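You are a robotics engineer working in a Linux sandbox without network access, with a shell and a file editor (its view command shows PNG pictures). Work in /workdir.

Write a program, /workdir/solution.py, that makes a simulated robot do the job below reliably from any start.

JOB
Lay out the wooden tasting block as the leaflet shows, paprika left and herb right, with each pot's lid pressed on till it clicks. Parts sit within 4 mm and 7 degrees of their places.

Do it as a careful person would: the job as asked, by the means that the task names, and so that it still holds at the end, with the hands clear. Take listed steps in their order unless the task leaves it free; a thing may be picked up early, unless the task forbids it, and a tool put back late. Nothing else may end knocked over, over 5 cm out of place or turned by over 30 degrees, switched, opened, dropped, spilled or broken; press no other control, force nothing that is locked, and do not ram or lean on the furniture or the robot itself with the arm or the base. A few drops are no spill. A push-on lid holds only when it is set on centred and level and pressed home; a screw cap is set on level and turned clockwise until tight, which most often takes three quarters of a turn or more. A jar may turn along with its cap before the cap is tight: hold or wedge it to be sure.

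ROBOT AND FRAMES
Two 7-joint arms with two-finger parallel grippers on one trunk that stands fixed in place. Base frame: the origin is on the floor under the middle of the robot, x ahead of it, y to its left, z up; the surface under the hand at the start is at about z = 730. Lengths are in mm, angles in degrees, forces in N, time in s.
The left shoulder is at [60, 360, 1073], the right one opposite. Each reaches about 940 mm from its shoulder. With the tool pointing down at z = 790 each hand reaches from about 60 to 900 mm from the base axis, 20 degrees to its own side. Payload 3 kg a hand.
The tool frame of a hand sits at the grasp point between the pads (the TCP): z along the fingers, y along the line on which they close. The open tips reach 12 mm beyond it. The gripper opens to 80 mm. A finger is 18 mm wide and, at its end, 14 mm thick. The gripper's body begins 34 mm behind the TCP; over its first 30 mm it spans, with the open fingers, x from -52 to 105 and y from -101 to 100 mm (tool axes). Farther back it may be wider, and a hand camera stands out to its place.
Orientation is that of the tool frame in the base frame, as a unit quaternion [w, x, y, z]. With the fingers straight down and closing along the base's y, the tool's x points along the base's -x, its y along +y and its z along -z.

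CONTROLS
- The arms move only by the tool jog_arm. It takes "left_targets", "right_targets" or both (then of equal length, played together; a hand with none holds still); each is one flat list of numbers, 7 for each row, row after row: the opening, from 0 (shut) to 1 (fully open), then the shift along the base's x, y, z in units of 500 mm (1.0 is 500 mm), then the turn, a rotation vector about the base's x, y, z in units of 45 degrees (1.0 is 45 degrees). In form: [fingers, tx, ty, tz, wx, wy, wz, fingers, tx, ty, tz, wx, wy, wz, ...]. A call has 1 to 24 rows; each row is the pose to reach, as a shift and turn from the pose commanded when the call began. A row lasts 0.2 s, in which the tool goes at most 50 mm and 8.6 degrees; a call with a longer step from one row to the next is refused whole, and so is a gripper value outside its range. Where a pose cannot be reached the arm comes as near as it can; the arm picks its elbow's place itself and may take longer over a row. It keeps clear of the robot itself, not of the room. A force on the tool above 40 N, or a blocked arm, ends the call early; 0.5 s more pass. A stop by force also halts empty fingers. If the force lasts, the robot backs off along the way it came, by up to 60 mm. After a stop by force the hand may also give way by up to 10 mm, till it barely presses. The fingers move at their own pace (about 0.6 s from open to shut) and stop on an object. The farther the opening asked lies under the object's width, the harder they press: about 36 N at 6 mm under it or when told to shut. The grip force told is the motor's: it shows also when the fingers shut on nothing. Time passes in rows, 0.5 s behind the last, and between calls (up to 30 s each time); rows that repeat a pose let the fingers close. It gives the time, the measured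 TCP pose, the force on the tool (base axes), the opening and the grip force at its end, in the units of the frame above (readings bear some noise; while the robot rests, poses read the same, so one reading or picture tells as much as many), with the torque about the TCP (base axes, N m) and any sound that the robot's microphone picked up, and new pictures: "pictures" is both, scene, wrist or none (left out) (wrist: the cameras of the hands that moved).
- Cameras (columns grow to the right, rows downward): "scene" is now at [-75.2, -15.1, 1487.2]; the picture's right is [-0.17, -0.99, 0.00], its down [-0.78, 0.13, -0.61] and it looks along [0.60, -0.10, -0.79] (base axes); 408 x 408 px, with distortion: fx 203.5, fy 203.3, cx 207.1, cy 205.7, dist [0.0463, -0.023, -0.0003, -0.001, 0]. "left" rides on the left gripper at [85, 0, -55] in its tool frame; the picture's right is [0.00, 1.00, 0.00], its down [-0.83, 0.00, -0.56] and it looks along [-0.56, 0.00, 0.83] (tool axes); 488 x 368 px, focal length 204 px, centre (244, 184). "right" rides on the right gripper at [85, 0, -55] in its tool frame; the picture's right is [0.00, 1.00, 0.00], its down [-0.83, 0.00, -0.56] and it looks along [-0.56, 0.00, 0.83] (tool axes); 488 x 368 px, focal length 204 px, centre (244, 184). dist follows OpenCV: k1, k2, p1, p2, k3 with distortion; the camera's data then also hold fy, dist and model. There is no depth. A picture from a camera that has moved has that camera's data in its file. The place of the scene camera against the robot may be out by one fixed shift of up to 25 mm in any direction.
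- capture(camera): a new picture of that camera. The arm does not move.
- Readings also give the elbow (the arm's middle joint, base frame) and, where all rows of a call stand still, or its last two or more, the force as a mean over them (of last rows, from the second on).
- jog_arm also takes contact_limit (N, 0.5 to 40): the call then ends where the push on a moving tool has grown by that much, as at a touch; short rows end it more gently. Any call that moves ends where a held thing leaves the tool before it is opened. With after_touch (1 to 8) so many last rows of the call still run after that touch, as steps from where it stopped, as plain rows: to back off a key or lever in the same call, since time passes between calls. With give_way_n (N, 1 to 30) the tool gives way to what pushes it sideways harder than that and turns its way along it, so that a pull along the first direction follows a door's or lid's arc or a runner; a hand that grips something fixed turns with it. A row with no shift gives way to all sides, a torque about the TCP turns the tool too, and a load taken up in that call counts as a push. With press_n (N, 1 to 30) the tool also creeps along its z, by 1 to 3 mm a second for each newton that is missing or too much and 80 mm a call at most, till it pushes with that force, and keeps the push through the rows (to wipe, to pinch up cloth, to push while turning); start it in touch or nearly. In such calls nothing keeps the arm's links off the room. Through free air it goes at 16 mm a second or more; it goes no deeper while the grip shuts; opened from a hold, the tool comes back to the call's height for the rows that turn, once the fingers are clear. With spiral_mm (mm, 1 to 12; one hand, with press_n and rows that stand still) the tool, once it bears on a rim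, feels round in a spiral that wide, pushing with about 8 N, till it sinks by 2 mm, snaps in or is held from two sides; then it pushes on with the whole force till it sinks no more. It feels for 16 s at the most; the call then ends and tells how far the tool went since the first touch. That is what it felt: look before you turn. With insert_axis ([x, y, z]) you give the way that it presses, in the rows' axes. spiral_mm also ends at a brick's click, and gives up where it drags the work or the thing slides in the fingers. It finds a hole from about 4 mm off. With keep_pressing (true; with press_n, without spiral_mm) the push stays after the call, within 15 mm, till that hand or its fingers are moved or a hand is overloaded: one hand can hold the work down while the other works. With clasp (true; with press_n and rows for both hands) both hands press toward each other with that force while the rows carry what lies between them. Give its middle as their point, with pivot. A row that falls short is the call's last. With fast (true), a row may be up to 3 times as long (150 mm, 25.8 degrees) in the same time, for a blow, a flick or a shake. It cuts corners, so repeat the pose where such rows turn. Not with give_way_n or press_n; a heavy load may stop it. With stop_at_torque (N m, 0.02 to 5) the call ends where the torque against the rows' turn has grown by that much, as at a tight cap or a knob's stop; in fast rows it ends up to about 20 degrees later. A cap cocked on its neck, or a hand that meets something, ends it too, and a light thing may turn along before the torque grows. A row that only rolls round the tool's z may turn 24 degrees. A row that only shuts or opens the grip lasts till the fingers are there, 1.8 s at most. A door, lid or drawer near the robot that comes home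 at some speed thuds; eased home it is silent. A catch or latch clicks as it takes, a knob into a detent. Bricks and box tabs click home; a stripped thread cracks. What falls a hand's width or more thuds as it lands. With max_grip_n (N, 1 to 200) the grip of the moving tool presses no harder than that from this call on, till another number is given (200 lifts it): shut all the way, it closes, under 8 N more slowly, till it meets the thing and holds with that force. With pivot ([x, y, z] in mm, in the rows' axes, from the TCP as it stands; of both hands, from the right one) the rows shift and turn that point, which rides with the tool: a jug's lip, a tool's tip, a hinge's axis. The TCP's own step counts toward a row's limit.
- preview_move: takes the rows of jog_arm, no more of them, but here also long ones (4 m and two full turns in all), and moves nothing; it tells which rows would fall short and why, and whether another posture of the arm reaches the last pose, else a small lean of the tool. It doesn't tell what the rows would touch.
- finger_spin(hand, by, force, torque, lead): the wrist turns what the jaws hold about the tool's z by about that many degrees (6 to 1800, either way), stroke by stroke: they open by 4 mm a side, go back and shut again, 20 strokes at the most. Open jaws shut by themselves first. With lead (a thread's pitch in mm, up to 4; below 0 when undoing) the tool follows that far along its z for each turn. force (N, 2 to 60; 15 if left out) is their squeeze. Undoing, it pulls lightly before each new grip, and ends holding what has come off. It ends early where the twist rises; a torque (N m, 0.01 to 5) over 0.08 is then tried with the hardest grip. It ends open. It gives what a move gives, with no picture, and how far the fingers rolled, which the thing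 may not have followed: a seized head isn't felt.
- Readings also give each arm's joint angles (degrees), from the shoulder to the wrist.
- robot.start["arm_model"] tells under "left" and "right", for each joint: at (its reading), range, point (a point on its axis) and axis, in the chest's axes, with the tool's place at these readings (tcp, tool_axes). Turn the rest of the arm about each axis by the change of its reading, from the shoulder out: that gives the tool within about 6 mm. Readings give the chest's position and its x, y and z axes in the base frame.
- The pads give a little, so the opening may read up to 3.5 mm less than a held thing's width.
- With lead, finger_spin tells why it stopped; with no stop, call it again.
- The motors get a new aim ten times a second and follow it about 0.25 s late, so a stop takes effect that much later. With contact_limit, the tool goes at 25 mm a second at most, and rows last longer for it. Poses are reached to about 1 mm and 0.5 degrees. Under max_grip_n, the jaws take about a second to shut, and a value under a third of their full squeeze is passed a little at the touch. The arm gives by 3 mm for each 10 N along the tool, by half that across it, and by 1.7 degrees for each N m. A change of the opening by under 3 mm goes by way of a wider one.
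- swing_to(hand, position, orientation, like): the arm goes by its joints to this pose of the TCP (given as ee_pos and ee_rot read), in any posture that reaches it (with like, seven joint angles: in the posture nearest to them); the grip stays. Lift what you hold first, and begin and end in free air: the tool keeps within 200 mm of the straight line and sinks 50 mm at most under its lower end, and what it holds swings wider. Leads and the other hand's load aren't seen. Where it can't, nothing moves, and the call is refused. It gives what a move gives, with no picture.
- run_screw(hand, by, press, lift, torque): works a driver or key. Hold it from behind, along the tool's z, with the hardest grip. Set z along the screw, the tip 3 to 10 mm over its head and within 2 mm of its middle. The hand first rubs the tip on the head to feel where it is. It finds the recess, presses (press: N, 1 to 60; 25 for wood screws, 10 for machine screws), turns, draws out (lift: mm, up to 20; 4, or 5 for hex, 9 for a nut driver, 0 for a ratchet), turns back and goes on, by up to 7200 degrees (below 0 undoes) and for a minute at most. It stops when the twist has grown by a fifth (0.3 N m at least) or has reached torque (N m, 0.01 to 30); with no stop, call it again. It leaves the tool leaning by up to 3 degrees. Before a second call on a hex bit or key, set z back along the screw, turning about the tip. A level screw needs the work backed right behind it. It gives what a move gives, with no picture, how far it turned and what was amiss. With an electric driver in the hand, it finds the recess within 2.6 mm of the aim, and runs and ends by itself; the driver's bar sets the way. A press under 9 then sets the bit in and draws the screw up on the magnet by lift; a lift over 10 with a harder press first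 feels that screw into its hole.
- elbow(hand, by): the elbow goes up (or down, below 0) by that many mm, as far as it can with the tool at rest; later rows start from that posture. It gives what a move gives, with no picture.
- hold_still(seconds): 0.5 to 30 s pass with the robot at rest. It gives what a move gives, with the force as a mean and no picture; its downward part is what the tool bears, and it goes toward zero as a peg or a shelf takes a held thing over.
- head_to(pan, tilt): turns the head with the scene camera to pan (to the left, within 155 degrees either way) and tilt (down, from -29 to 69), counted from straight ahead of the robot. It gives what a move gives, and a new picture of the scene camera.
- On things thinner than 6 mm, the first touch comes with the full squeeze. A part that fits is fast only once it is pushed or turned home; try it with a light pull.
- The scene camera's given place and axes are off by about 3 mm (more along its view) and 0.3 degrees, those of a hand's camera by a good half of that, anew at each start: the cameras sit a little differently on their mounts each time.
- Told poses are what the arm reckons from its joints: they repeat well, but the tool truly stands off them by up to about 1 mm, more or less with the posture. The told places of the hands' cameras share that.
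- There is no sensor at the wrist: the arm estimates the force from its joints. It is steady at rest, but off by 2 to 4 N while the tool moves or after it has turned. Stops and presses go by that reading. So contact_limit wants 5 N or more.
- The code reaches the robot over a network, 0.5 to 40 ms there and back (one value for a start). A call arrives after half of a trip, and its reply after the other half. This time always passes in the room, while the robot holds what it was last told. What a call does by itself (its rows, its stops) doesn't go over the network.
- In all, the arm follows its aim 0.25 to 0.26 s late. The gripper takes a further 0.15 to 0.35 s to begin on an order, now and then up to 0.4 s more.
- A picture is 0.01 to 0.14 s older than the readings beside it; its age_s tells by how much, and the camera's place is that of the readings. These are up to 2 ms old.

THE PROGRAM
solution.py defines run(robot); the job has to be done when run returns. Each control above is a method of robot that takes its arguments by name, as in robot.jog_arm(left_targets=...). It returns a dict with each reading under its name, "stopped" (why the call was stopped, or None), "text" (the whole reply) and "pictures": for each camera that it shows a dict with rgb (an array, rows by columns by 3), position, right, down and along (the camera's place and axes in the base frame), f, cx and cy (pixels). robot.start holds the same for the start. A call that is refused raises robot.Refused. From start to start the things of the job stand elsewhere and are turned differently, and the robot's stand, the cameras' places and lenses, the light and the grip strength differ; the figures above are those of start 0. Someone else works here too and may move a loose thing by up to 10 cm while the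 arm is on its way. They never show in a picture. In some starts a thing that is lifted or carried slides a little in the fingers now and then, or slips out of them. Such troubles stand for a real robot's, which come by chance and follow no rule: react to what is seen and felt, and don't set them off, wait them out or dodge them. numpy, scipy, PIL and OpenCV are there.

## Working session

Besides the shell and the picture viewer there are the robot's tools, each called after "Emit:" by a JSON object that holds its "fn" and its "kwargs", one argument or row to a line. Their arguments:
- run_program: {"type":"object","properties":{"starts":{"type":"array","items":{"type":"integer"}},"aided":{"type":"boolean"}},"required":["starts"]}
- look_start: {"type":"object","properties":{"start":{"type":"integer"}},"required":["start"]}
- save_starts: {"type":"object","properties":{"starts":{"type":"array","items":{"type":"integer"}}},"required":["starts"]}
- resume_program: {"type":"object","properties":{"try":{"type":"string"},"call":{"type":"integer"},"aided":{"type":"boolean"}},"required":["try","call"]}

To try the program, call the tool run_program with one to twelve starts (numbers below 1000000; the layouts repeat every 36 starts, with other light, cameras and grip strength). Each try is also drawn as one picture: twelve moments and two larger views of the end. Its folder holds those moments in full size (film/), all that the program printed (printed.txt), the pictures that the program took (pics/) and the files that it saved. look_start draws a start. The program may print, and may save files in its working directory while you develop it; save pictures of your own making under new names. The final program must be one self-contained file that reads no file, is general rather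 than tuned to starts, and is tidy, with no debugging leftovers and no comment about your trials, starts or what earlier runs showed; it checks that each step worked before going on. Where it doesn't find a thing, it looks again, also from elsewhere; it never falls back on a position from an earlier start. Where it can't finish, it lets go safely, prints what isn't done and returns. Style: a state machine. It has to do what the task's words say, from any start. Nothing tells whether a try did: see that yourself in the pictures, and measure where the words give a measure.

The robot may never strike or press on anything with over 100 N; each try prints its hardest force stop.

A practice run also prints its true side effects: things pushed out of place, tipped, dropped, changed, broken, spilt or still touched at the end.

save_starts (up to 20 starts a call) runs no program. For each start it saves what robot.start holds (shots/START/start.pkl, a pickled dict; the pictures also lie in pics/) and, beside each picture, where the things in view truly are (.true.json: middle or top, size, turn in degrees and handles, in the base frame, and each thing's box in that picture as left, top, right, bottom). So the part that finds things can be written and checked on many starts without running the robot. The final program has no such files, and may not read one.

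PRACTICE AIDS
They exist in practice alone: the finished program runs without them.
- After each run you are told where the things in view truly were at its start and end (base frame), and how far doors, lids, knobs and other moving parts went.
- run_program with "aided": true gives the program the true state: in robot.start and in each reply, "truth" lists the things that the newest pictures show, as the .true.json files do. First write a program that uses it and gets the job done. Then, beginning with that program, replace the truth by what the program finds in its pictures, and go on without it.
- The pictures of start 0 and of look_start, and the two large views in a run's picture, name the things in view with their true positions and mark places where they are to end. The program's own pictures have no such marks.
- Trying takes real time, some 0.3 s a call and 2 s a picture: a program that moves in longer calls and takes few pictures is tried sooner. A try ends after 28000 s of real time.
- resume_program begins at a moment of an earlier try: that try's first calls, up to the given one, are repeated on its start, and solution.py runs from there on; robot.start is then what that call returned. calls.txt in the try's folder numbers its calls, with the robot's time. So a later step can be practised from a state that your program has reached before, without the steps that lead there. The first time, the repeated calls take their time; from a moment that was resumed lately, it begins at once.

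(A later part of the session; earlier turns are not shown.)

```bash
cd /workdir; for s in 4 7 15 22; do echo == $s; awk '$1+0>=290' runs/025_start$s/notes.txt | grep -E "plan .*(pot|lid|spoon) (left|right)|silh|taken|SETB|DROP|#[0-9]+     (paprika|herb|spoon)|END" | sed -E 's/ to (block|paprika pot|herb pot|holder) \(.*\) spin/ to \1 spin/' | cut -c1-150 | head -42; done
```

```text
== 4
 293.4 #199   plan paprika pot right cost 11 tilt -0 from (766.9 -32.2 740.0 y0.0 l0.0) to block spin -111 
 315.4 #211 DROP paprika pot f 0.76 pic 51
 328.2 #219     silhouette pot 3 q0.52 (635.3 -154.6 763.6 y150.2 l7.6) 
 328.2 #219   plan paprika pot right cost 8 tilt -0 from (638.7 -151.8 764.0 y0.0 l0.0) to block spin -106 
 367.6 #239   plan herb pot right cost 13 tilt -0 from (790.5 -293.5 740.0 y0.0 l0.0) to block spin 80 
 386.6 #251 DROP herb pot f 0.19 pic 61
 396.6 #259     silhouette pot 3 q0.33 (924.7 -335.7 742.9 y-54.5 l54.8) 
 421.6 #271     silhouette pot 6 q0.31 (922.9 -335.2 740.3 y50.8 l48.0) 
 444.6 #278     silhouette pot 3 q0.39 (920.1 -329.6 735.6 y-63.4 l33.4) 
 444.6 #278     herb pot (918.0 -334.9 730.1 y-82.5 l35.1) LOST
 461.8 #284     silhouette pot 3 q0.41 (921.8 -331.8 737.5 y83.5 l37.0) 
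 488.1 #296     silhouette pot 10 q0.41 (923.5 -330.2 739.5 y54.8 l43.2) 
 516.0 #303     silhouette pot 3 q0.36 (922.8 -329.9 739.4 y-173.7 l43.1) 
 516.0 #303     herb pot (923.8 -332.1 736.5 y102.1 l53.5) LOST
 531.6 #309     silhouette pot 3 q0.40 (919.0 -333.8 734.7 y83.0 l31.3) 
 560.5 #322     silhouette pot 10 q0.37 (922.5 -334.2 739.4 y5.5 l44.3) 
 589.7 #329     silhouette pot 3 q0.34 (918.7 -332.8 735.5 y76.6 l32.3) 
 589.7 #329     herb pot (917.1 -338.5 732.2 y86.3 l36.5) LOST
 589.7 #329   plan paprika lid right cost 0 tilt -0 from (763.0 -474.1 740.0 y0.0 l0.0) to paprika pot spin 463 
 614.0 #340 DROP paprika lid f 0.00 pic 92
 620.0 #345   SETBACK the paprika lid slipped out
 631.2 #354     silhouette lid 3 q0.08 (621.3 -170.1 765.7 y46.0 l87.6) 
 653.8 #366     silhouette lid 6 q0.67 (765.9 -466.7 746.1 y162.3 l177.8) 
 653.8 #366     herb pot (917.1 -338.5 732.2 y86.3 l36.5) LOST
 653.8 #366   plan paprika lid right cost 0 tilt -0 from (763.8 -464.9 740.0 y0.0 l0.0) to paprika pot spin 463 
 689.8 #386   plan spoon right cost 2 tilt -0 from (606.9 -27.5 744.0 y-90.0 l0.0) to block spin 0 
 704.6 #397 DROP spoon f 0.00 pic 107
 708.7 #402   SETBACK the spoon slipped out
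 721.4 #411     silhouette spoon 3 q0.56 (580.5 -33.9 749.3 y-138.3 l96.4) 
 732.9 #417     silhouette spoon 3 q0.65 (581.1 -33.0 747.5 y37.1 l94.8) 
 732.9 #417     spoon (581.1 -33.0 747.5 y38.0 l94.8) 
 732.9 #417     herb pot (917.1 -338.5 732.2 y86.3 l36.5) LOST
 732.9 #417   plan spoon right cost 86 tilt 14 from (581.1 -33.0 747.5 y38.0 l94.8) to block spin 0 PINCH w8 at [ 0. -4. 43.]
 779.0 #440     silhouette spoon 3 q0.61 (490.0 -301.6 740.3 y1.8 l94.7) 
 791.3 #446     silhouette spoon 3 q0.61 (489.9 -301.6 740.4 y-178.2 l94.9) 
 791.3 #446     spoon (489.9 -301.6 740.4 y-179.8 l94.9) 
 791.3 #446     herb pot (917.1 -338.5 732.2 y86.3 l36.5) LOST
 791.3 #446   plan spoon right cost 60 tilt 0 from (489.9 -301.6 740.4 y-179.8 l94.9) to block spin 0 PINCH w8 at [-0. -4. 12.]
 830.5 #465   taken left True [ 0.  0. 60.] op 6.1 6.5 F [-0.8, 1.1, 1.2]
 838.2 #469   plan spoon left cost 1 tilt 13 from (519.6 -0.3 969.9 y-3.7 l47.7) to block spin 0 
 853.7 #480   plan spoon right cost 6 tilt -0 from (607.2 -527.5 744.0 y-90.0 l0.0) to block spin 0 
 873.8 #493 DROP spoon f 0.00 pic 130
== 7
 337.0 #217   plan paprika pot left cost 5 tilt -0 from (714.9 20.0 740.0 y0.0 l0.0) to block spin -75 
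 352.8 #229     silhouette pot 3 q0.62 (709.2 116.6 738.3 y31.3 l4.7) 
 352.8 #229   plan paprika pot left cost 5 tilt -0 from (710.6 118.4 740.0 y0.0 l0.0) to block spin -82 
 377.5 #240 DROP paprika pot f 0.00 pic 56
 382.4 #245   SETBACK the paprika pot slipped out
 400.1 #257     silhouette pot 3 q0.00 (626.0 -341.6 852.9 y62.4 l111.1) 
 424.8 #268     silhouette pot 6 q0.36 (749.4 125.5 740.0 y46.3 l4.8) 
 424.8 #268   plan paprika pot left cost 8 tilt -0 from (750.9 128.7 740.0 y0.0 l0.0) to block spin -84 
 472.7 #290   plan herb pot right cost 9 tilt -0 from (689.5 -293.1 740.0 y0.0 l0.0) to block spin 280 
 496.4 #305 DROP herb pot f 0.72 pic 71
 505.5 #313     silhouette pot 3 q0.63 (638.2 -139.5 762.5 y88.3 l89.1) 
 521.4 #319     silhouette pot 3 q0.67 (638.2 -139.7 762.1 y-106.8 l89.6) 
 521.4 #319     herb pot (637.8 -139.4 762.5 y-108.4 l90.1) 
 521.4 #319   plan paprika lid right cost 1 tilt -0 from (700.4 -375.6 740.0 y0.0 l0.0) to paprika pot spin 281 
 567.0 #330 DROP paprika lid f 0.00 pic 79
 572.5 #335   SETBACK the paprika lid slipped out
 583.5 #344     silhouette lid 3 q0.71 (701.0 -383.2 747.8 y-40.8 l178.9) 
 583.5 #344     herb pot (637.8 -139.4 762.5 y-108.4 l90.1) 
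 583.5 #344   plan paprika lid right cost 1 tilt -0 from (698.8 -381.0 740.0 y0.0 l0.0) to paprika pot spin 281 
 640.7 #364   plan spoon right cost 3 tilt -0 from (537.8 -431.3 744.0 y-91.6 l0.0) to block spin 0 
 682.8 #376 DROP spoon f 0.74 pic 91
 692.4 #384     silhouette spoon 3 q0.68 (558.2 -272.4 748.3 y-92.7 l96.6) 
 704.0 #390     silhouette spoon 3 q0.74 (558.2 -271.9 749.2 y86.5 l96.8) 
 704.0 #390     spoon (558.2 -271.9 749.2 y88.6 l96.8) 
 704.0 #390     herb pot (637.8 -139.4 762.5 y-108.4 l90.1) 
 704.0 #390   plan spoon right cost 136 tilt 14 from (558.2 -271.9 749.2 y88.6 l96.8) to block spin 0 PINCH w20 at [ 0.  4. 70.]
 767.5 #409   taken left False [-0.  0.  8.] op 7.3 19.7 F [0.6, 0.7, 0.9]
 804.0 #426   taken right True [ 0.  0. 60.] op 5.4 7.3 F [-1.7, -1.8, 0.0]
 813.0 #431   plan spoon right cost 1 tilt 93 from (519.8 0.3 970.0 y-167.5 l93.4) to block spin 0 
 830.4 #444   plan spoon left cost 6 tilt -0 from (551.4 68.9 744.0 y-91.6 l0.0) to block spin 0 
 875.9 #458 DROP spoon f 0.10 pic 104
 884.1 #466     silhouette spoon 3 q0.47 (569.2 -14.2 797.3 y-80.7 l132.4) 
 895.5 #472     silhouette spoon 3 q0.59 (569.4 -13.2 795.8 y-79.1 l131.7) 
 895.5 #472     spoon (569.4 -13.2 795.8 y-13.3 l131.7) 
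 895.5 #472     herb pot (637.8 -139.4 762.5 y-108.4 l90.1) 
 895.5 #472   plan spoon left cost 106 tilt -28 from (569.4 -13.2 795.8 y-13.3 l131.7) to block spin 0 PINCH w8 at [ 0. -4. 43.]
 931.5 #477   SETBACK the left hand fell short
 935.9 #480   plan spoon left cost 106 tilt -28 from (569.4 -13.2 795.8 y-13.3 l131.7) to block spin 0 PINCH w8 at [ 0. -4. 43.]
 969.1 #485   SETBACK the left hand fell short
 973.5 #488   plan spoon left cost 106 tilt -28 from (569.4 -13.2 795.8 y-13.3 l131.7) to block spin 0 PINCH w8 at [ 0. -4. 43.]
1008.2 #493   SETBACK the left hand fell short
1012.6 #496   plan spoon left cost 106 tilt -28 from (569.4 -13.2 795.8 y-13.3 l131.7) to block spin 0 PINCH w8 at [ 0. -4. 43.]
== 15
 306.1 #209   plan paprika pot left cost 12 tilt -0 from (750.6 94.0 740.0 y0.0 l0.0) to block spin 229 
 328.6 #223 DROP paprika pot f 0.00 pic 51
 339.6 #231     silhouette pot 3 q0.53 (750.0 103.0 736.7 y84.6 l1.3) 
 339.6 #231   plan paprika pot left cost 8 tilt -0 from (748.7 102.9 740.0 y0.0 l0.0) to block spin -56 
 378.3 #251   plan herb pot right cost 23 tilt 0 from (837.7 -220.6 740.0 y0.0 l0.0) to block spin 132 
 404.1 #266 DROP herb pot f 0.22 pic 61
 416.7 #274     silhouette pot 3 q0.71 (814.9 -217.6 738.2 y-87.2 l2.2) 
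 416.7 #274   plan herb pot right cost 11 tilt 0 from (813.2 -216.9 740.0 y0.0 l0.0) to block spin 86 
 455.1 #294   plan paprika lid right cost 1 tilt -0 from (751.5 -401.6 740.0 y0.0 l0.0) to paprika pot spin 108 
 473.2 #305 DROP paprika lid f 0.00 pic 71
 479.7 #310   SETBACK the paprika lid slipped out
 490.8 #319     silhouette lid 3 q0.08 (665.3 -56.1 765.9 y170.8 l91.9) 
 511.6 #331     silhouette lid 6 q0.68 (742.3 -386.1 750.2 y-80.7 l171.7) 
 511.6 #331   plan paprika lid right cost 1 tilt -0 from (740.8 -385.0 740.0 y0.0 l0.0) to paprika pot spin 106 
 547.7 #352   plan herb lid left cost 41 tilt 24 from (891.3 166.8 740.0 y0.0 l0.0) to herb pot spin 80 
 571.9 #367 DROP herb lid f 0.77 pic 86
 587.2 #378     silhouette lid 3 q0.67 (673.3 -105.3 775.2 y137.2 l23.6) 
 587.2 #378   plan spoon right cost 2 tilt -0 from (650.1 76.9 744.0 y-91.2 l0.0) to block spin 0 
 631.7 #390 DROP spoon f 0.54 pic 91
 636.0 #395   SETBACK the spoon slipped out
 648.2 #404     silhouette spoon 3 q0.73 (691.6 33.2 772.5 y-167.6 l100.5) 
 663.6 #413     silhouette spoon 3 q0.82 (692.9 34.7 768.1 y-164.6 l92.9) 
 663.6 #413     spoon (692.9 34.7 768.1 y-163.7 l92.9) 
 663.6 #413   plan spoon right cost 68 tilt 0 from (692.9 34.7 768.1 y-163.7 l92.9) to block spin 0 PINCH w8 at [-0.  4. 12.]
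 729.7 #435   taken left True [ 0.  0. 60.] op 5.9 6.5 F [0.5, 0.1, 0.7]
 738.1 #440   plan spoon left cost 1 tilt 11 from (520.2 -0.1 970.2 y178.3 l34.7) to block spin 0 
 754.2 #451   plan spoon right cost 6 tilt -0 from (639.1 -424.1 744.0 y-91.2 l0.0) to block spin 0 
 802.6 #464 DROP spoon f 0.00 pic 106
 813.7 #472     silhouette spoon 3 q0.76 (639.4 -413.4 759.2 y86.4 l2.8) 
 825.3 #478     silhouette spoon 3 q0.76 (639.6 -413.7 760.1 y-99.1 l3.2) 
 825.3 #478     spoon (639.6 -413.7 760.1 y-99.1 l3.2) 
 825.3 #478   plan spoon right cost 3 tilt 2 from (639.6 -413.7 760.1 y-99.1 l3.2) to block spin 0 
 922.8 #506 END cpu 235
== 22
 307.1 #202   plan paprika pot right cost 19 tilt 8 from (760.8 21.3 740.0 y0.0 l0.0) to block spin -295 
 322.9 #213 DROP paprika pot f 0.00 pic 51
 331.6 #221     silhouette pot 3 q0.55 (775.8 22.8 736.5 y179.1 l1.2) 
 331.6 #221   plan paprika pot right cost 24 tilt 8 from (774.6 21.7 740.0 y0.0 l0.0) to block spin 20 
 372.0 #242   plan herb pot right cost 20 tilt 8 from (861.0 -416.3 740.0 y0.0 l0.0) to block spin 84 
 392.6 #255 DROP herb pot f 0.93 pic 61
 404.5 #263     silhouette pot 3 q0.74 (679.5 -250.8 760.8 y-134.6 l44.3) 
 422.0 #269     silhouette pot 3 q0.73 (679.3 -251.3 760.1 y155.1 l43.7) 
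 422.0 #269     herb pot (679.1 -250.8 760.0 y178.4 l44.4) 
 422.0 #269   plan herb pot right cost 40 tilt -44 from (679.1 -250.8 760.0 y178.4 l44.4) to board (768.2 -68.5 740.0 y-90.0 l0.0) spin 22 
 473.1 #291   plan herb pot right cost 6 tilt -0 from (769.1 -68.9 740.0 y-90.0 l0.0) to block spin 178 
 499.9 #311   plan paprika lid right cost 4 tilt 0 from (810.3 -559.0 740.0 y-0.0 l0.0) to paprika pot spin 78 
 516.9 #322 DROP paprika lid f 0.00 pic 79
 526.3 #330     silhouette lid 3 q0.86 (828.6 -524.4 740.2 y90.6 l10.9) 
 526.3 #330   plan paprika lid right cost 9 tilt 8 from (829.4 -523.8 740.0 y-0.0 l0.0) to paprika pot spin 60 
 562.9 #352   plan herb lid left cost 35 tilt 8 from (825.3 101.2 740.0 y0.0 l0.0) to board (540.3 -70.8 730.0 y-90.0 l0.0) spin 67 
 589.7 #366 DROP herb lid f 0.30 pic 89
 595.7 #371   SETBACK the herb lid slipped out
 614.4 #383     silhouette lid 3 q0.69 (736.0 33.9 760.5 y27.5 l154.7) 
 614.4 #383   plan herb lid left cost 38 tilt -9 from (730.9 34.4 750.0 y-89.5 l25.2) to board (540.3 -70.8 730.0 y-90.0 l0.0) spin -42 
 661.0 #408   plan herb lid right cost 4 tilt -0 from (541.3 -73.3 730.0 y-90.0 l0.0) to herb pot spin 169 
 703.4 #432   plan spoon right cost 2 tilt -0 from (658.0 -527.2 744.0 y-89.9 l0.0) to block spin 0 
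 718.4 #443 DROP spoon f 0.00 pic 106
 724.3 #448   SETBACK the spoon slipped out
 735.4 #457     silhouette spoon 3 q0.16 (595.2 -323.1 755.1 y-66.2 l71.1) 
 753.9 #468     silhouette spoon 6 q0.64 (938.0 -316.2 729.4 y-112.4 l8.4) 
 769.5 #475     silhouette spoon 3 q0.85 (933.8 -312.0 731.9 y101.7 l13.2) 
 769.5 #475     spoon (933.8 -312.0 731.9 y-78.3 l13.2) 
 769.5 #475   plan spoon right cost 147 tilt 42 from (933.8 -312.0 731.9 y-78.3 l13.2) to block spin 0 PINCH w20 at [-0. -3. 71.]
 785.4 #483   SETBACK the fingers did not close on the spoon
 799.4 #493     silhouette spoon 3 q0.84 (933.8 -309.7 731.9 y99.0 l13.7) 
 811.3 #499     silhouette spoon 3 q0.84 (933.8 -314.8 732.0 y-72.0 l13.3) 
 811.3 #499     spoon (933.8 -314.8 732.0 y-72.0 l13.3) 
 811.3 #499   plan spoon right cost 148 tilt 42 from (933.8 -314.8 732.0 y-72.0 l13.3) to block spin 0 PINCH w20 at [ 0. -3. 71.]
 825.8 #507   SETBACK the fingers did not close on the spoon
 839.3 #517     silhouette spoon 3 q0.85 (934.7 -312.8 732.0 y84.7 l12.0) 
 850.8 #523     silhouette spoon 3 q0.84 (933.9 -310.0 732.0 y-83.4 l13.4) 
 850.8 #523     spoon (933.9 -310.0 732.0 y-83.4 l13.4) 
 850.8 #523   plan spoon right cost 145 tilt 42 from (933.9 -310.0 732.0 y-83.4 l13.4) to block spin 0 PINCH w20 at [-0. -3. 71.]
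 866.2 #531   SETBACK the fingers did not close on the spoon
 879.4 #541     silhouette spoon 3 q0.84 (933.8 -349.9 732.0 y77.6 l14.4) 
 891.7 #547     silhouette spoon 3 q0.85 (934.2 -354.8 731.9 y-93.8 l14.5) 
```

```bash
cd /workdir; ls; wc -l src/*; cat tmp/mk.sh tmp/mkdrop.sh; cat src/a_geometry.py src/b_motion.py
```

```text
pics
runs
shots
solution.py
src
start0
tmp
  284 src/a_geometry.py
  186 src/b_motion.py
  300 src/c_plan.py
  418 src/d_vision.py
  255 src/e_scene.py
  432 src/f_job.py
 1875 total
cd /workdir && python3 tmp/build.py src/a_geometry.py src/b_motion.py src/d_vision.py src/e_scene.py src/c_plan.py src/f_job.py $1 && python3 -c "import solution" && wc -l solution.py; rm -rf /workdir/__pycache__
# usage: mkdrop.sh "EVERY, KINDS"
cd /workdir; cat tmp/dev.py > tmp/drop.py; grep -v '^EVERY' tmp/dropfix.py >> tmp/drop.py; echo "EVERY, KINDS = $1" >> tmp/drop.py; sh tmp/mk.sh tmp/drop.py
"""Lay out the cracker tasting block as its leaflet shows.

Lengths are in mm and angles in degrees. A pose is a 4 x 4 matrix. A part's frame has its origin in the
middle of its foot; the frame of the block or of a holder has it in the middle of the top face, with x to
the right and y to the back as the leaflet draws them.
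"""
from collections import Counter
from copy import copy
from dataclasses import dataclass, replace
from enum import Enum, auto
from itertools import product

import cv2
import numpy as np
from scipy.ndimage import gaussian_filter1d, maximum_filter, maximum_filter1d
from scipy.spatial.transform import Rotation

HANDS = ("left", "right")
FLAVOURS = ("paprika", "herb")

# ---------------------------------------------------------------------------------------------- the set

TABLE_Z, BOARD_Z = 730.0, 740.0
BOARD_SIZE = (720.0, 320.0)
BLOCK_SIZE = (260.0, 150.0, 24.0)
HOLDER_SIZE = (170.0, 75.0, 20.0)
THIN, ROUND = ("cracker", "sign", "spoon"), ("pot", "lid")

# Openings in the block's herb half (the paprika half mirrors it) and in a holder: x, y, width, length.
BLOCK_OPENINGS = {"cracker": [(22, 35, 4.6, 56.6), (48, 35, 4.6, 56.6), (74, 35, 4.6, 56.6)],
                  "sign": [(108, 35, 15.2, 5.2)], "pot": [(45, -38, 45.7, 45.7)], "spoon": [(104, -38, 9.2, 9.2)]}
HOLDER_OPENINGS = {"cracker": [(-67, 0, 4.6, 56.6), (-39, 0, 4.6, 56.6), (-11, 0, 4.6, 56.6)],
                   "sign": [(34, 18, 15.2, 5.2)], "spoon": [(67, -18, 9.2, 9.2)]}
# How deep a part goes into the block or a holder, and a lid on to its pot.
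DEPTH = {"block": 18.0, "holder": 16.0, "pot": 7.0}

# The leaflet's steps after the first, which is the block itself.
STEPS = [("cracker", "paprika"), ("cracker", "herb"), ("sign", "paprika"), ("sign", "herb"), ("pot", "paprika"),
         ("pot", "herb"), ("lid", "paprika"), ("lid", "herb"), ("spoon", "paprika"), ("spoon", "herb")]


# ---------------------------------------------------------------------------------------------- poses

def turn(axis, angle):
    pose = np.eye(4)
    pose[:3, :3] = Rotation.from_euler(axis, angle, degrees=True).as_matrix()
    return pose


def shift(x=0.0, y=0.0, z=0.0):
    pose = np.eye(4)
    pose[:3, 3] = x, y, z
    return pose


def planar(x, y, z, yaw):
    return shift(x, y, z) @ turn("z", yaw)


def inverse(pose):
    return np.linalg.inv(pose)


def apply(pose, points):
    return np.asarray(points, float) @ pose[:3, :3].T + pose[:3, 3]


def unit(vectors):
    return vectors / np.maximum(np.linalg.norm(vectors, axis=-1, keepdims=True), 1e-9)


def wrap(angle):
    return (angle + 180.0) % 360.0 - 180.0


def yaw_of(pose):
    return np.degrees(np.arctan2(pose[1, 0], pose[0, 0]))


def rotation_between(start, end):
    return Rotation.from_matrix(end[:3, :3] @ start[:3, :3].T).as_rotvec(degrees=True)


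def lean_of(pose):
    return np.degrees(np.arccos(np.clip(pose[2, 2], -1, 1)))


def distance(a, b):
    return float(np.linalg.norm(a[:3, 3] - b[:3, 3]))


def tool_pose(position, yaw=0.0, tilt=0.0, bank=0.0):
    """Fingers down, with the camera behind them when facing along yaw; tilt swings the tips ahead, bank aside."""
    return shift(*position) @ turn("ZXY", [yaw, bank, 180.0 - tilt])


def tool_angles(pose):
    yaw, bank, pitch = Rotation.from_matrix(pose[:3, :3]).as_euler("ZXY", degrees=True)
    return yaw, wrap(180.0 - pitch), bank


def box_points(low, high, spacing=5.0):
    """Points on the faces of a box."""
    axes = [np.linspace(a, b, int(np.ceil((b - a) / spacing)) + 1) for a, b in zip(low, high)]
    grid = np.stack(np.meshgrid(*axes, indexing="ij"), -1).reshape(-1, 3)
    return grid[(np.isclose(grid, low) | np.isclose(grid, high)).any(1)]


def cylinder_points(radius, low, high, spacing=4.0):
    angles = np.linspace(0, 2 * np.pi, max(8, int(2 * np.pi * radius / spacing)), endpoint=False)
    ring = np.c_[np.cos(angles), np.sin(angles), np.zeros_like(angles)] * radius
    return np.vstack([ring + [0, 0, z] for z in np.linspace(low, high, int((high - low) / spacing) + 2)])


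def slab_box(size):
    return (-size[0] / 2, -size[1] / 2, -size[2]), (size[0] / 2, size[1] / 2, 0)


# Each kind of thing as boxes (low and high corner), and as the points that a hand must keep clear of.
HEIGHT = {"cracker": 67.0, "sign": 64.0, "spoon": 82.0, "pot": 38.0, "lid": 11.5}
RADIUS = {"pot": 21.8, "lid": 25.3}
BOXES = {"board": [], "block": [slab_box(BLOCK_SIZE)], "holder": [slab_box(HOLDER_SIZE)],
         "cracker": [((-1.6, -27, 0), (1.6, 27, 67))],
         "sign": [((-7, -2, 0), (7, 2, 40)), ((-21, -2, 40), (21, 2, 64))],
         "spoon": [((-4, -4, 0), (4, 4, 58)), ((-10.5, -4, 60), (10.5, 3, 76)), ((-4, -4, 76), (4, 0, 82))],
         "pot": [((-20, -20, 0), (20, 20, 38))], "lid": [((-24, -24, 0), (24, 24, 12))]}
SHAPES = {"cracker": [((-1.4, -23, 0.5), (1.4, 23, 5)), ((-1.4, -26.5, 5), (1.4, 26.5, 62)), ((-1.4, -23, 62), (1.4, 23, 66.5))],
          "sign": BOXES["sign"],
          "spoon": [((-3.2, -3.2, 0), (3.2, 3.2, 58)), ((-9, -2.5, 58), (9, 2.5, 77)), ((-5, -2, 77), (5, 2, 82))]}
# The leaflet leans behind the board: its pose in the board's frame, and its box.
LEAFLET = shift(0, 174, -10) @ turn("x", 63.3), (-215, 0, 0), (215, 300, 0)
POINTS = {"board": apply(LEAFLET[0], box_points(*LEAFLET[1:], 10.0)), "pot": cylinder_points(22, 0, 38), "lid": cylinder_points(25.5, 0, 12),
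          **{kind: box_points(*BOXES[kind][0], 7.0) for kind in ("block", "holder")},
          **{kind: np.vstack([box_points(*box, 4.0) for box in BOXES[kind]]) for kind in THIN}}


def overturned(kind):
    """A part's pose when it is turned end for end, in the frame that it had before."""
    return shift(z=HEIGHT[kind]) @ turn("x" if kind == "cracker" else "y", 180)


# ---------------------------------------------------------------------------------------------- the arms

def gripper_boxes(opening):
    """The hand as boxes in the tool frame: low corners, high corners, and how many of them are fingers."""
    half = opening / 2
    fingers = [((-9.5, half, -8), (9.5, half + 14.5, 12)), ((-10, half + 6, -12), (10, half + 17.5, -8)),
               ((-11, half + 8, -17), (11, half + 21, -12)), ((-13, half + 9, -34), (13, half + 27, -17))]
    fingers += [((a[0], -b[1], a[2]), (b[0], -a[1], b[2])) for a, b in fingers]
    body = [((-19, -102, -52), (19, 102, -34)), ((-31, -105, -125), (31, 105, -50)),
            ((72, -19, -86), (108, 19, -46)), ((25, -9, -102), (80, 9, -64)), ((-54, -19, -88), (-28, 19, -42)),
            ((-75, -75, -270), (75, 75, -115))]
    low, high = np.array(fingers + body, float).transpose(1, 0, 2)
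    return low, high, len(fingers)


def gripper_points(opening):
    low, high, count = gripper_boxes(opening)
    return np.vstack([box_points(*box, 6.0 if i < count else 15.0) for i, box in enumerate(zip(low, high))])


def box_gaps(points, low, high):
    """The distance from each box to the nearest point."""
    if not len(points):
        return np.full(len(low), np.inf)
    outside = np.maximum(low[:, None] - points, points - high[:, None])
    return (np.linalg.norm(np.maximum(outside, 0), axis=2) + np.minimum(outside.max(2), 0)).min(1)


def gripper_gaps(pose, opening, points, floor=-np.inf):
    """The room that the fingers and the body of a hand leave to the points, and the body to the floor."""
    low, high, count = gripper_boxes(opening)
    local = apply(inverse(pose), points)
    gaps = box_gaps(local[(np.abs(local[:, :2]) < 140).all(1) & (local[:, 2] < 45)], low, high)
    up = pose[2, :3]
    lowest = pose[2, 3] + np.minimum(low * up, high * up).sum(1)
    return gaps[:count].min(), min(gaps[count:].min(), lowest[count:].min() - floor)


class Kinematics:
    """One arm's joints. Postures keep the elbow swung inward, away from the walls and shelves."""

    SWIVEL = 22.0

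    def __init__(self, model, chest):
        self.rest = np.array(model["at"], float)
        self.limits = np.array(model["range"], float)
        self.points = apply(chest, model["point"])
        self.axes = unit(np.array(model["axis"], float) @ chest[:3, :3].T)
        self.tool = shift(*apply(chest, model["tcp"]))
        self.tool[:3, :3] = chest[:3, :3] @ Rotation.from_matrix(np.array(model["tool_axes"]).T).as_matrix()
        self.shoulder = self.points[0]
        self.inward = -np.sign(self.shoulder[1])
        self.solved = {}
        wrist = self.points[4] - self.tool[:3, 3]
        self.wrist_back = -wrist @ self.tool[:3, 2]
        self.wrist_aside = np.sqrt(wrist @ wrist - self.wrist_back ** 2)
        self.span = np.linalg.norm(self.points[3] - self.shoulder) + np.linalg.norm(self.points[4] - self.points[3])

    def spare_reach(self, pose):
        """How far the arm is from being fully stretched at this pose."""
        direction = pose[:3, 2]
        home = self.shoulder - pose[:3, 3] + self.wrist_back * direction
        return self.span - np.linalg.norm(home - self.wrist_aside * unit(home - (home @ direction) * direction))

    def drawn_in(self, pose):
        """A pose, moved toward the shoulder as far as it takes to reach it with a bent elbow."""
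        return shift(*unit(self.shoulder - pose[:3, 3])[:2] * 1.2 * max(0.0, 20 - self.spare_reach(pose))) @ pose

    def forward(self, joints):
        """The tool's pose, and each joint's point and axis."""
        turns = Rotation.from_rotvec(self.axes * (joints - self.rest)[:, None], degrees=True).as_matrix()
        chain, link = np.eye(4), np.eye(4)
        points, axes = np.empty((7, 3)), np.empty((7, 3))
        for i, (point, rotation) in enumerate(zip(self.points, turns)):
            points[i], axes[i] = chain[:3, :3] @ point + chain[:3, 3], chain[:3, :3] @ self.axes[i]
            link[:3, :3], link[:3, 3] = rotation, point - rotation @ point
            chain = chain @ link
        return chain @ self.tool, points, axes

    def elbow_axes(self, wrist):
        along = unit(wrist - self.shoulder)
        side = unit(np.cross([0, 0, 1.0], along))
        return side * self.inward, np.cross(along, side)

    def swivel(self, joints):
        _, points, _ = self.forward(joints)
        side, up = self.elbow_axes(points[4])
        return np.degrees(np.arctan2((points[3] - self.shoulder) @ side, (points[3] - self.shoulder) @ up))

    def solve(self, pose):
        """Joint angles for a pose, or None where it is out of reach."""
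        key = tuple(np.round(np.r_[pose[:3, 3], 100 * pose[:3, 2]]))
        if key not in self.solved:
            self.solved[key] = self.aim(pose[:3, 3], pose[:3, 2])
        if self.solved[key] is None:
            return None
        joints = self.solved[key].copy()
        reached, _, axes = self.forward(joints)
        middle = self.limits[6].mean()
        joints[6] = middle + wrap(joints[6] + rotation_between(reached, pose) @ axes[6] - middle)
        return joints

    def aim(self, position, direction):
        """The first six joints bring the fingers to a position and direction; the last only rolls them."""
        ahead = position - self.shoulder
        bearing = np.degrees(np.arctan2(ahead[1] * self.inward, ahead[0]))
        joints = np.array([bearing + 35, 40, -40, 100, 25, 55, 0], float)
        swivel = np.radians(self.SWIVEL)
        for _ in range(40):
            pose, points, axes = self.forward(joints)
            side, up = self.elbow_axes(points[4])
            normal = side * np.cos(swivel) - up * np.sin(swivel)
            error = np.r_[(position - pose[:3, 3]) / 300, direction - pose[:3, 2],
                          (self.shoulder - points[3]) @ normal / 300]
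            if np.abs(error).max() < 5e-4:
                return joints if joints[3] > 30 else None
            share = (points[3] - self.shoulder) @ (points[4] - self.shoulder) / np.sum((points[4] - self.shoulder) ** 2)
            moves = np.cross(axes, points[3] - points) * (np.arange(7) < 3)[:, None]
            moves -= share * np.cross(axes, points[4] - points) * (np.arange(7) < 4)[:, None]
            jacobian = np.c_[np.cross(axes, pose[:3, 3] - points) / 300, np.cross(axes, pose[:3, 2]),
                             moves @ normal / 300][:6].T
            step = np.degrees(np.linalg.solve(jacobian.T @ jacobian + 1e-5 * np.eye(6), jacobian.T @ error))
            joints[:6] += step * min(1.0, 20.0 / np.abs(step).max())
        return None

    def slack(self, joints):
        return np.minimum(joints - self.limits[:, 0], self.limits[:, 1] - joints).min()

    def wrist_gap(self, pose, points):
        """The room that the wrist's housing, a drum round the sixth axis, leaves to the points."""
        _, centres, axes = self.forward(self.solve(pose))
        offsets = points - centres[4]
        return np.linalg.norm(offsets - np.outer((offsets @ axes[5]).clip(-90, 10), axes[5]), axis=1).min() - 54

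    def strain(self, pose):
        """What a pose costs: nothing when it is easy, more near a limit, infinity when out of reach."""
        joints = self.solve(pose) if self.spare_reach(pose) > 3 else None
        if joints is None:
            return np.inf
        slack = self.slack(joints)
        if slack < 10 or joints[3] < 39:
            return np.inf
        return max(0.0, 25 - slack) * 0.6 + max(0.0, 58 - joints[3]) * 0.8
from a_geometry import *

PARKING = {"left": (400.0, 500.0, 910.0), "right": (400.0, -500.0, 910.0)}


class Setback(Exception):
    """A step did not work out as planned."""


class Refusal(Setback):
    """The robot refused a call, and nothing moved."""


class Body:
    """The robot and its newest readings."""

    def __init__(self, robot):
        self.robot = robot
        self.reading = robot.start
        self.clicks = 0
        chest = shift(*robot.start["chest position"])
        chest[:3, :3] = Rotation.from_matrix(np.array(robot.start["chest axes"]).T).as_matrix()
        self.arms = {name: Arm(self, name, Kinematics(robot.start["arm_model"][name], chest)) for name in HANDS}

    def call(self, control, **arguments):
        try:
            reply = getattr(self.robot, control)(**arguments)
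        except self.robot.Refused as refusal:
            raise Refusal(f"{control} was refused: {refusal}") from refusal
        self.reading = {**self.reading, **reply}
        self.clicks += "snap" in str(reply.get("heard"))
        return reply


class Arm:
    """An arm with its hand. The bias corrects the places that it tells, the mount those of its camera."""

    TRAVEL_Z = 910.0

    def __init__(self, body, name, kinematics):
        self.body, self.name, self.kinematics = body, name, kinematics
        self.bias, self.mount = np.eye(4), np.eye(4)
        self.asked_opening = 80.0
        self.aim = self.pose
        self.parking = tool_pose(PARKING[name])

    @property
    def pose(self):
        w, x, y, z = self.body.reading[self.name + "_ee_rot"]
        pose = shift(*self.body.reading[self.name + "_ee_pos"])
        pose[:3, :3] = Rotation.from_quat([x, y, z, w]).as_matrix()
        return self.bias @ pose

    @property
    def joints(self):
        return np.array(self.body.reading[self.name + "_joint angles"], float)

    @property
    def opening(self):
        return self.body.reading[self.name + "_opening"]

    @property
    def parked(self):
        return distance(self.pose, self.parking) < 10

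    def correct(self, bias, mount):
        self.bias, self.aim, self.mount = bias @ self.bias, bias @ self.aim, self.mount @ mount

    def jog(self, poses, **options):
        """Pass through the poses, one a row, in one call. Rows count from the pose last asked for."""
        start, rows = self.aim, []
        for pose in poses:
            rows += [self.asked_opening / 80, *(pose[:3, 3] - start[:3, 3]) / 500, *rotation_between(start, pose) / 45]
        reply = self.body.call("jog_arm", **{self.name + "_targets": [float(v) for v in rows]}, **options)
        if "on the row's line" in (reply["stopped"] or ""):
            along = unit(poses[-1][:3, 3] - start[:3, 3])
            self.aim = shift(*along * (along @ (self.pose[:3, 3] - start[:3, 3]))) @ start
        else:
            self.aim = self.pose if reply["stopped"] or "press_n" in options else poses[-1]
        return reply

    def line(self, goal, step=25.0, **options):
        """Go straight to a nearby pose; the reply tells whether the move was stopped."""
        start = self.aim
        spin = rotation_between(start, goal)
        count = min(23, int(max(distance(start, goal) / step, np.linalg.norm(spin) / 6)) + 1)
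        poses = []
        for share in np.linspace(0, 1, count + 1)[1:]:
            pose = shift(*(start[:3, 3] + share * (goal[:3, 3] - start[:3, 3])))
            pose[:3, :3] = Rotation.from_rotvec(share * spin, degrees=True).as_matrix() @ start[:3, :3]
            poses.append(pose)
        return self.jog(poses + poses[-1:], **options)

    def go(self, goal, step=25.0, **options):
        """Go straight to a nearby pose through free air."""
        for _ in range(2):
            reply = self.line(goal, step, **options)
            if reply["stopped"]:
                raise Setback(f"the {self.name} hand was stopped: {reply['stopped']}")
            if distance(self.pose, goal) < 3:
                return
            self.aim = self.pose
        raise Setback(f"the {self.name} hand fell short")

    def touch(self, goal, force, step=2.5):
        """Go down to a pose, and a little beyond, till the hand bears on something; gives the height left."""
        reply = self.line(shift(z=-6 - 0.4 * (force - 8)) @ goal, step, contact_limit=force)
        if "left the tool" in (reply["stopped"] or ""):
            raise Setback(f"the {self.name} hand lost its hold")
        return self.pose[2, 3] - goal[2, 3]

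    def rise(self, height, step=20.0):
        if self.aim[2, 3] < height - 3:
            self.go(shift(z=height - self.aim[2, 3]) @ self.aim, step)

    def set_opening(self, opening, **options):
        self.asked_opening = opening
        return self.jog([self.aim], **options)

    def swing(self, joints, pose=None):
        pose = self.kinematics.forward(joints)[0] if pose is None else pose
        x, y, z, w = Rotation.from_matrix(pose[:3, :3]).as_quat()
        reply = self.body.call("swing_to", hand=self.name, position=(inverse(self.bias) @ pose)[:3, 3].tolist(),
                               orientation=[float(v) for v in (w, x, y, z)], like=[float(v) for v in joints])
        self.aim = self.pose if reply["stopped"] else pose
        if reply["stopped"]:
            raise Setback(f"the {self.name} arm was stopped: {reply['stopped']}")

    def unfold(self):
        """From any posture to one with the elbow ahead and inward, which all later moves keep."""
        x, y, z = self.aim[:3, 3]
        if abs(y) > 510:
            self.go(shift(480 - x, 300 * np.sign(y) - y, max(0.0, 960 - z)) @ self.aim)
        self.swing(np.array([15.0 if self.name == "right" else 0.0, 12, 0, 104, 0, 64, 15]))
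        self.swing(self.kinematics.solve(self.pose), self.pose)

    def route(self, goal):
        """Poses on the straight way to the goal, turning the way that the wrist allows, and their joint angles."""
        joints = self.kinematics.solve(goal)
        if joints is None:
            raise Setback(f"the {self.name} hand cannot reach that far")
        first, last = (np.r_[pose[:3, 3], tool_angles(pose)] for pose in (self.pose, goal))
        roll = (joints[6] - self.joints[6]) * np.sign(self.kinematics.forward(joints)[2][6, 2])
        last[3] += 360 * round((first[3] + roll - last[3]) / 360)
        poses = [self.kinematics.drawn_in(tool_pose(key[:3], *key[3:])) for key in np.linspace(first, last, 9)[1:-1]]
        return [(pose, self.kinematics.solve(pose)) for pose in poses] + [(goal, joints)]

    def keeps_to(self, way):
        """Whether one swing to the end of a way stays close to all of it."""
        end = way[-1][1]
        for share, (pose, _) in zip(np.linspace(0, 1, len(way) + 1)[1:], way[:-1]):
            passed = self.kinematics.forward(self.joints + share * (end - self.joints))[0]
            if distance(passed, pose) > 45 or passed[2, 3] < pose[2, 3] - 10 or passed[:3, 2] @ pose[:3, 2] < 0.99:
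                return False
        return True

    def follow(self, way):
        while way:
            stops = [i for i, (_, joints) in enumerate(way[:-1])
                     if joints is not None and self.kinematics.slack(joints) > 4 and joints[3] > 45] + [len(way) - 1]
            stop = max((i for i in stops if self.keeps_to(way[:i + 1])), default=stops[0])
            self.swing(way[stop][1], way[stop][0])
            way = way[stop + 1:]

    def travel(self, goal):
        """Up to a height that clears everything, then across to the goal, which lies at least that high."""
        self.rise(self.TRAVEL_Z)
        try:
            self.follow(self.route(goal))
        except Refusal:
            self.unfold()
            self.follow(self.route(goal))

    def above(self, pose):
        return shift(z=max(0.0, self.TRAVEL_Z - pose[2, 3])) @ pose

    def vantages(self, target, height=925.0):
        """Three poses at one point, as nearly over a target as the arm reaches, that see it from three sides."""
        ahead = target[:2, 3] - self.kinematics.shoulder[:2]
        bearing = np.degrees(np.arctan2(ahead[1], ahead[0]))
        for back in range(15, 600, 15):
            x, y = target[:2, 3] - back * unit(ahead)
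            poses = [tool_pose((x, y, height), bearing + side) for side in (-65, 0, 65)]
            if all(self.kinematics.strain(pose) < 8 for pose in poses):
                return poses
        raise Setback(f"the {self.name} hand cannot look there")
```

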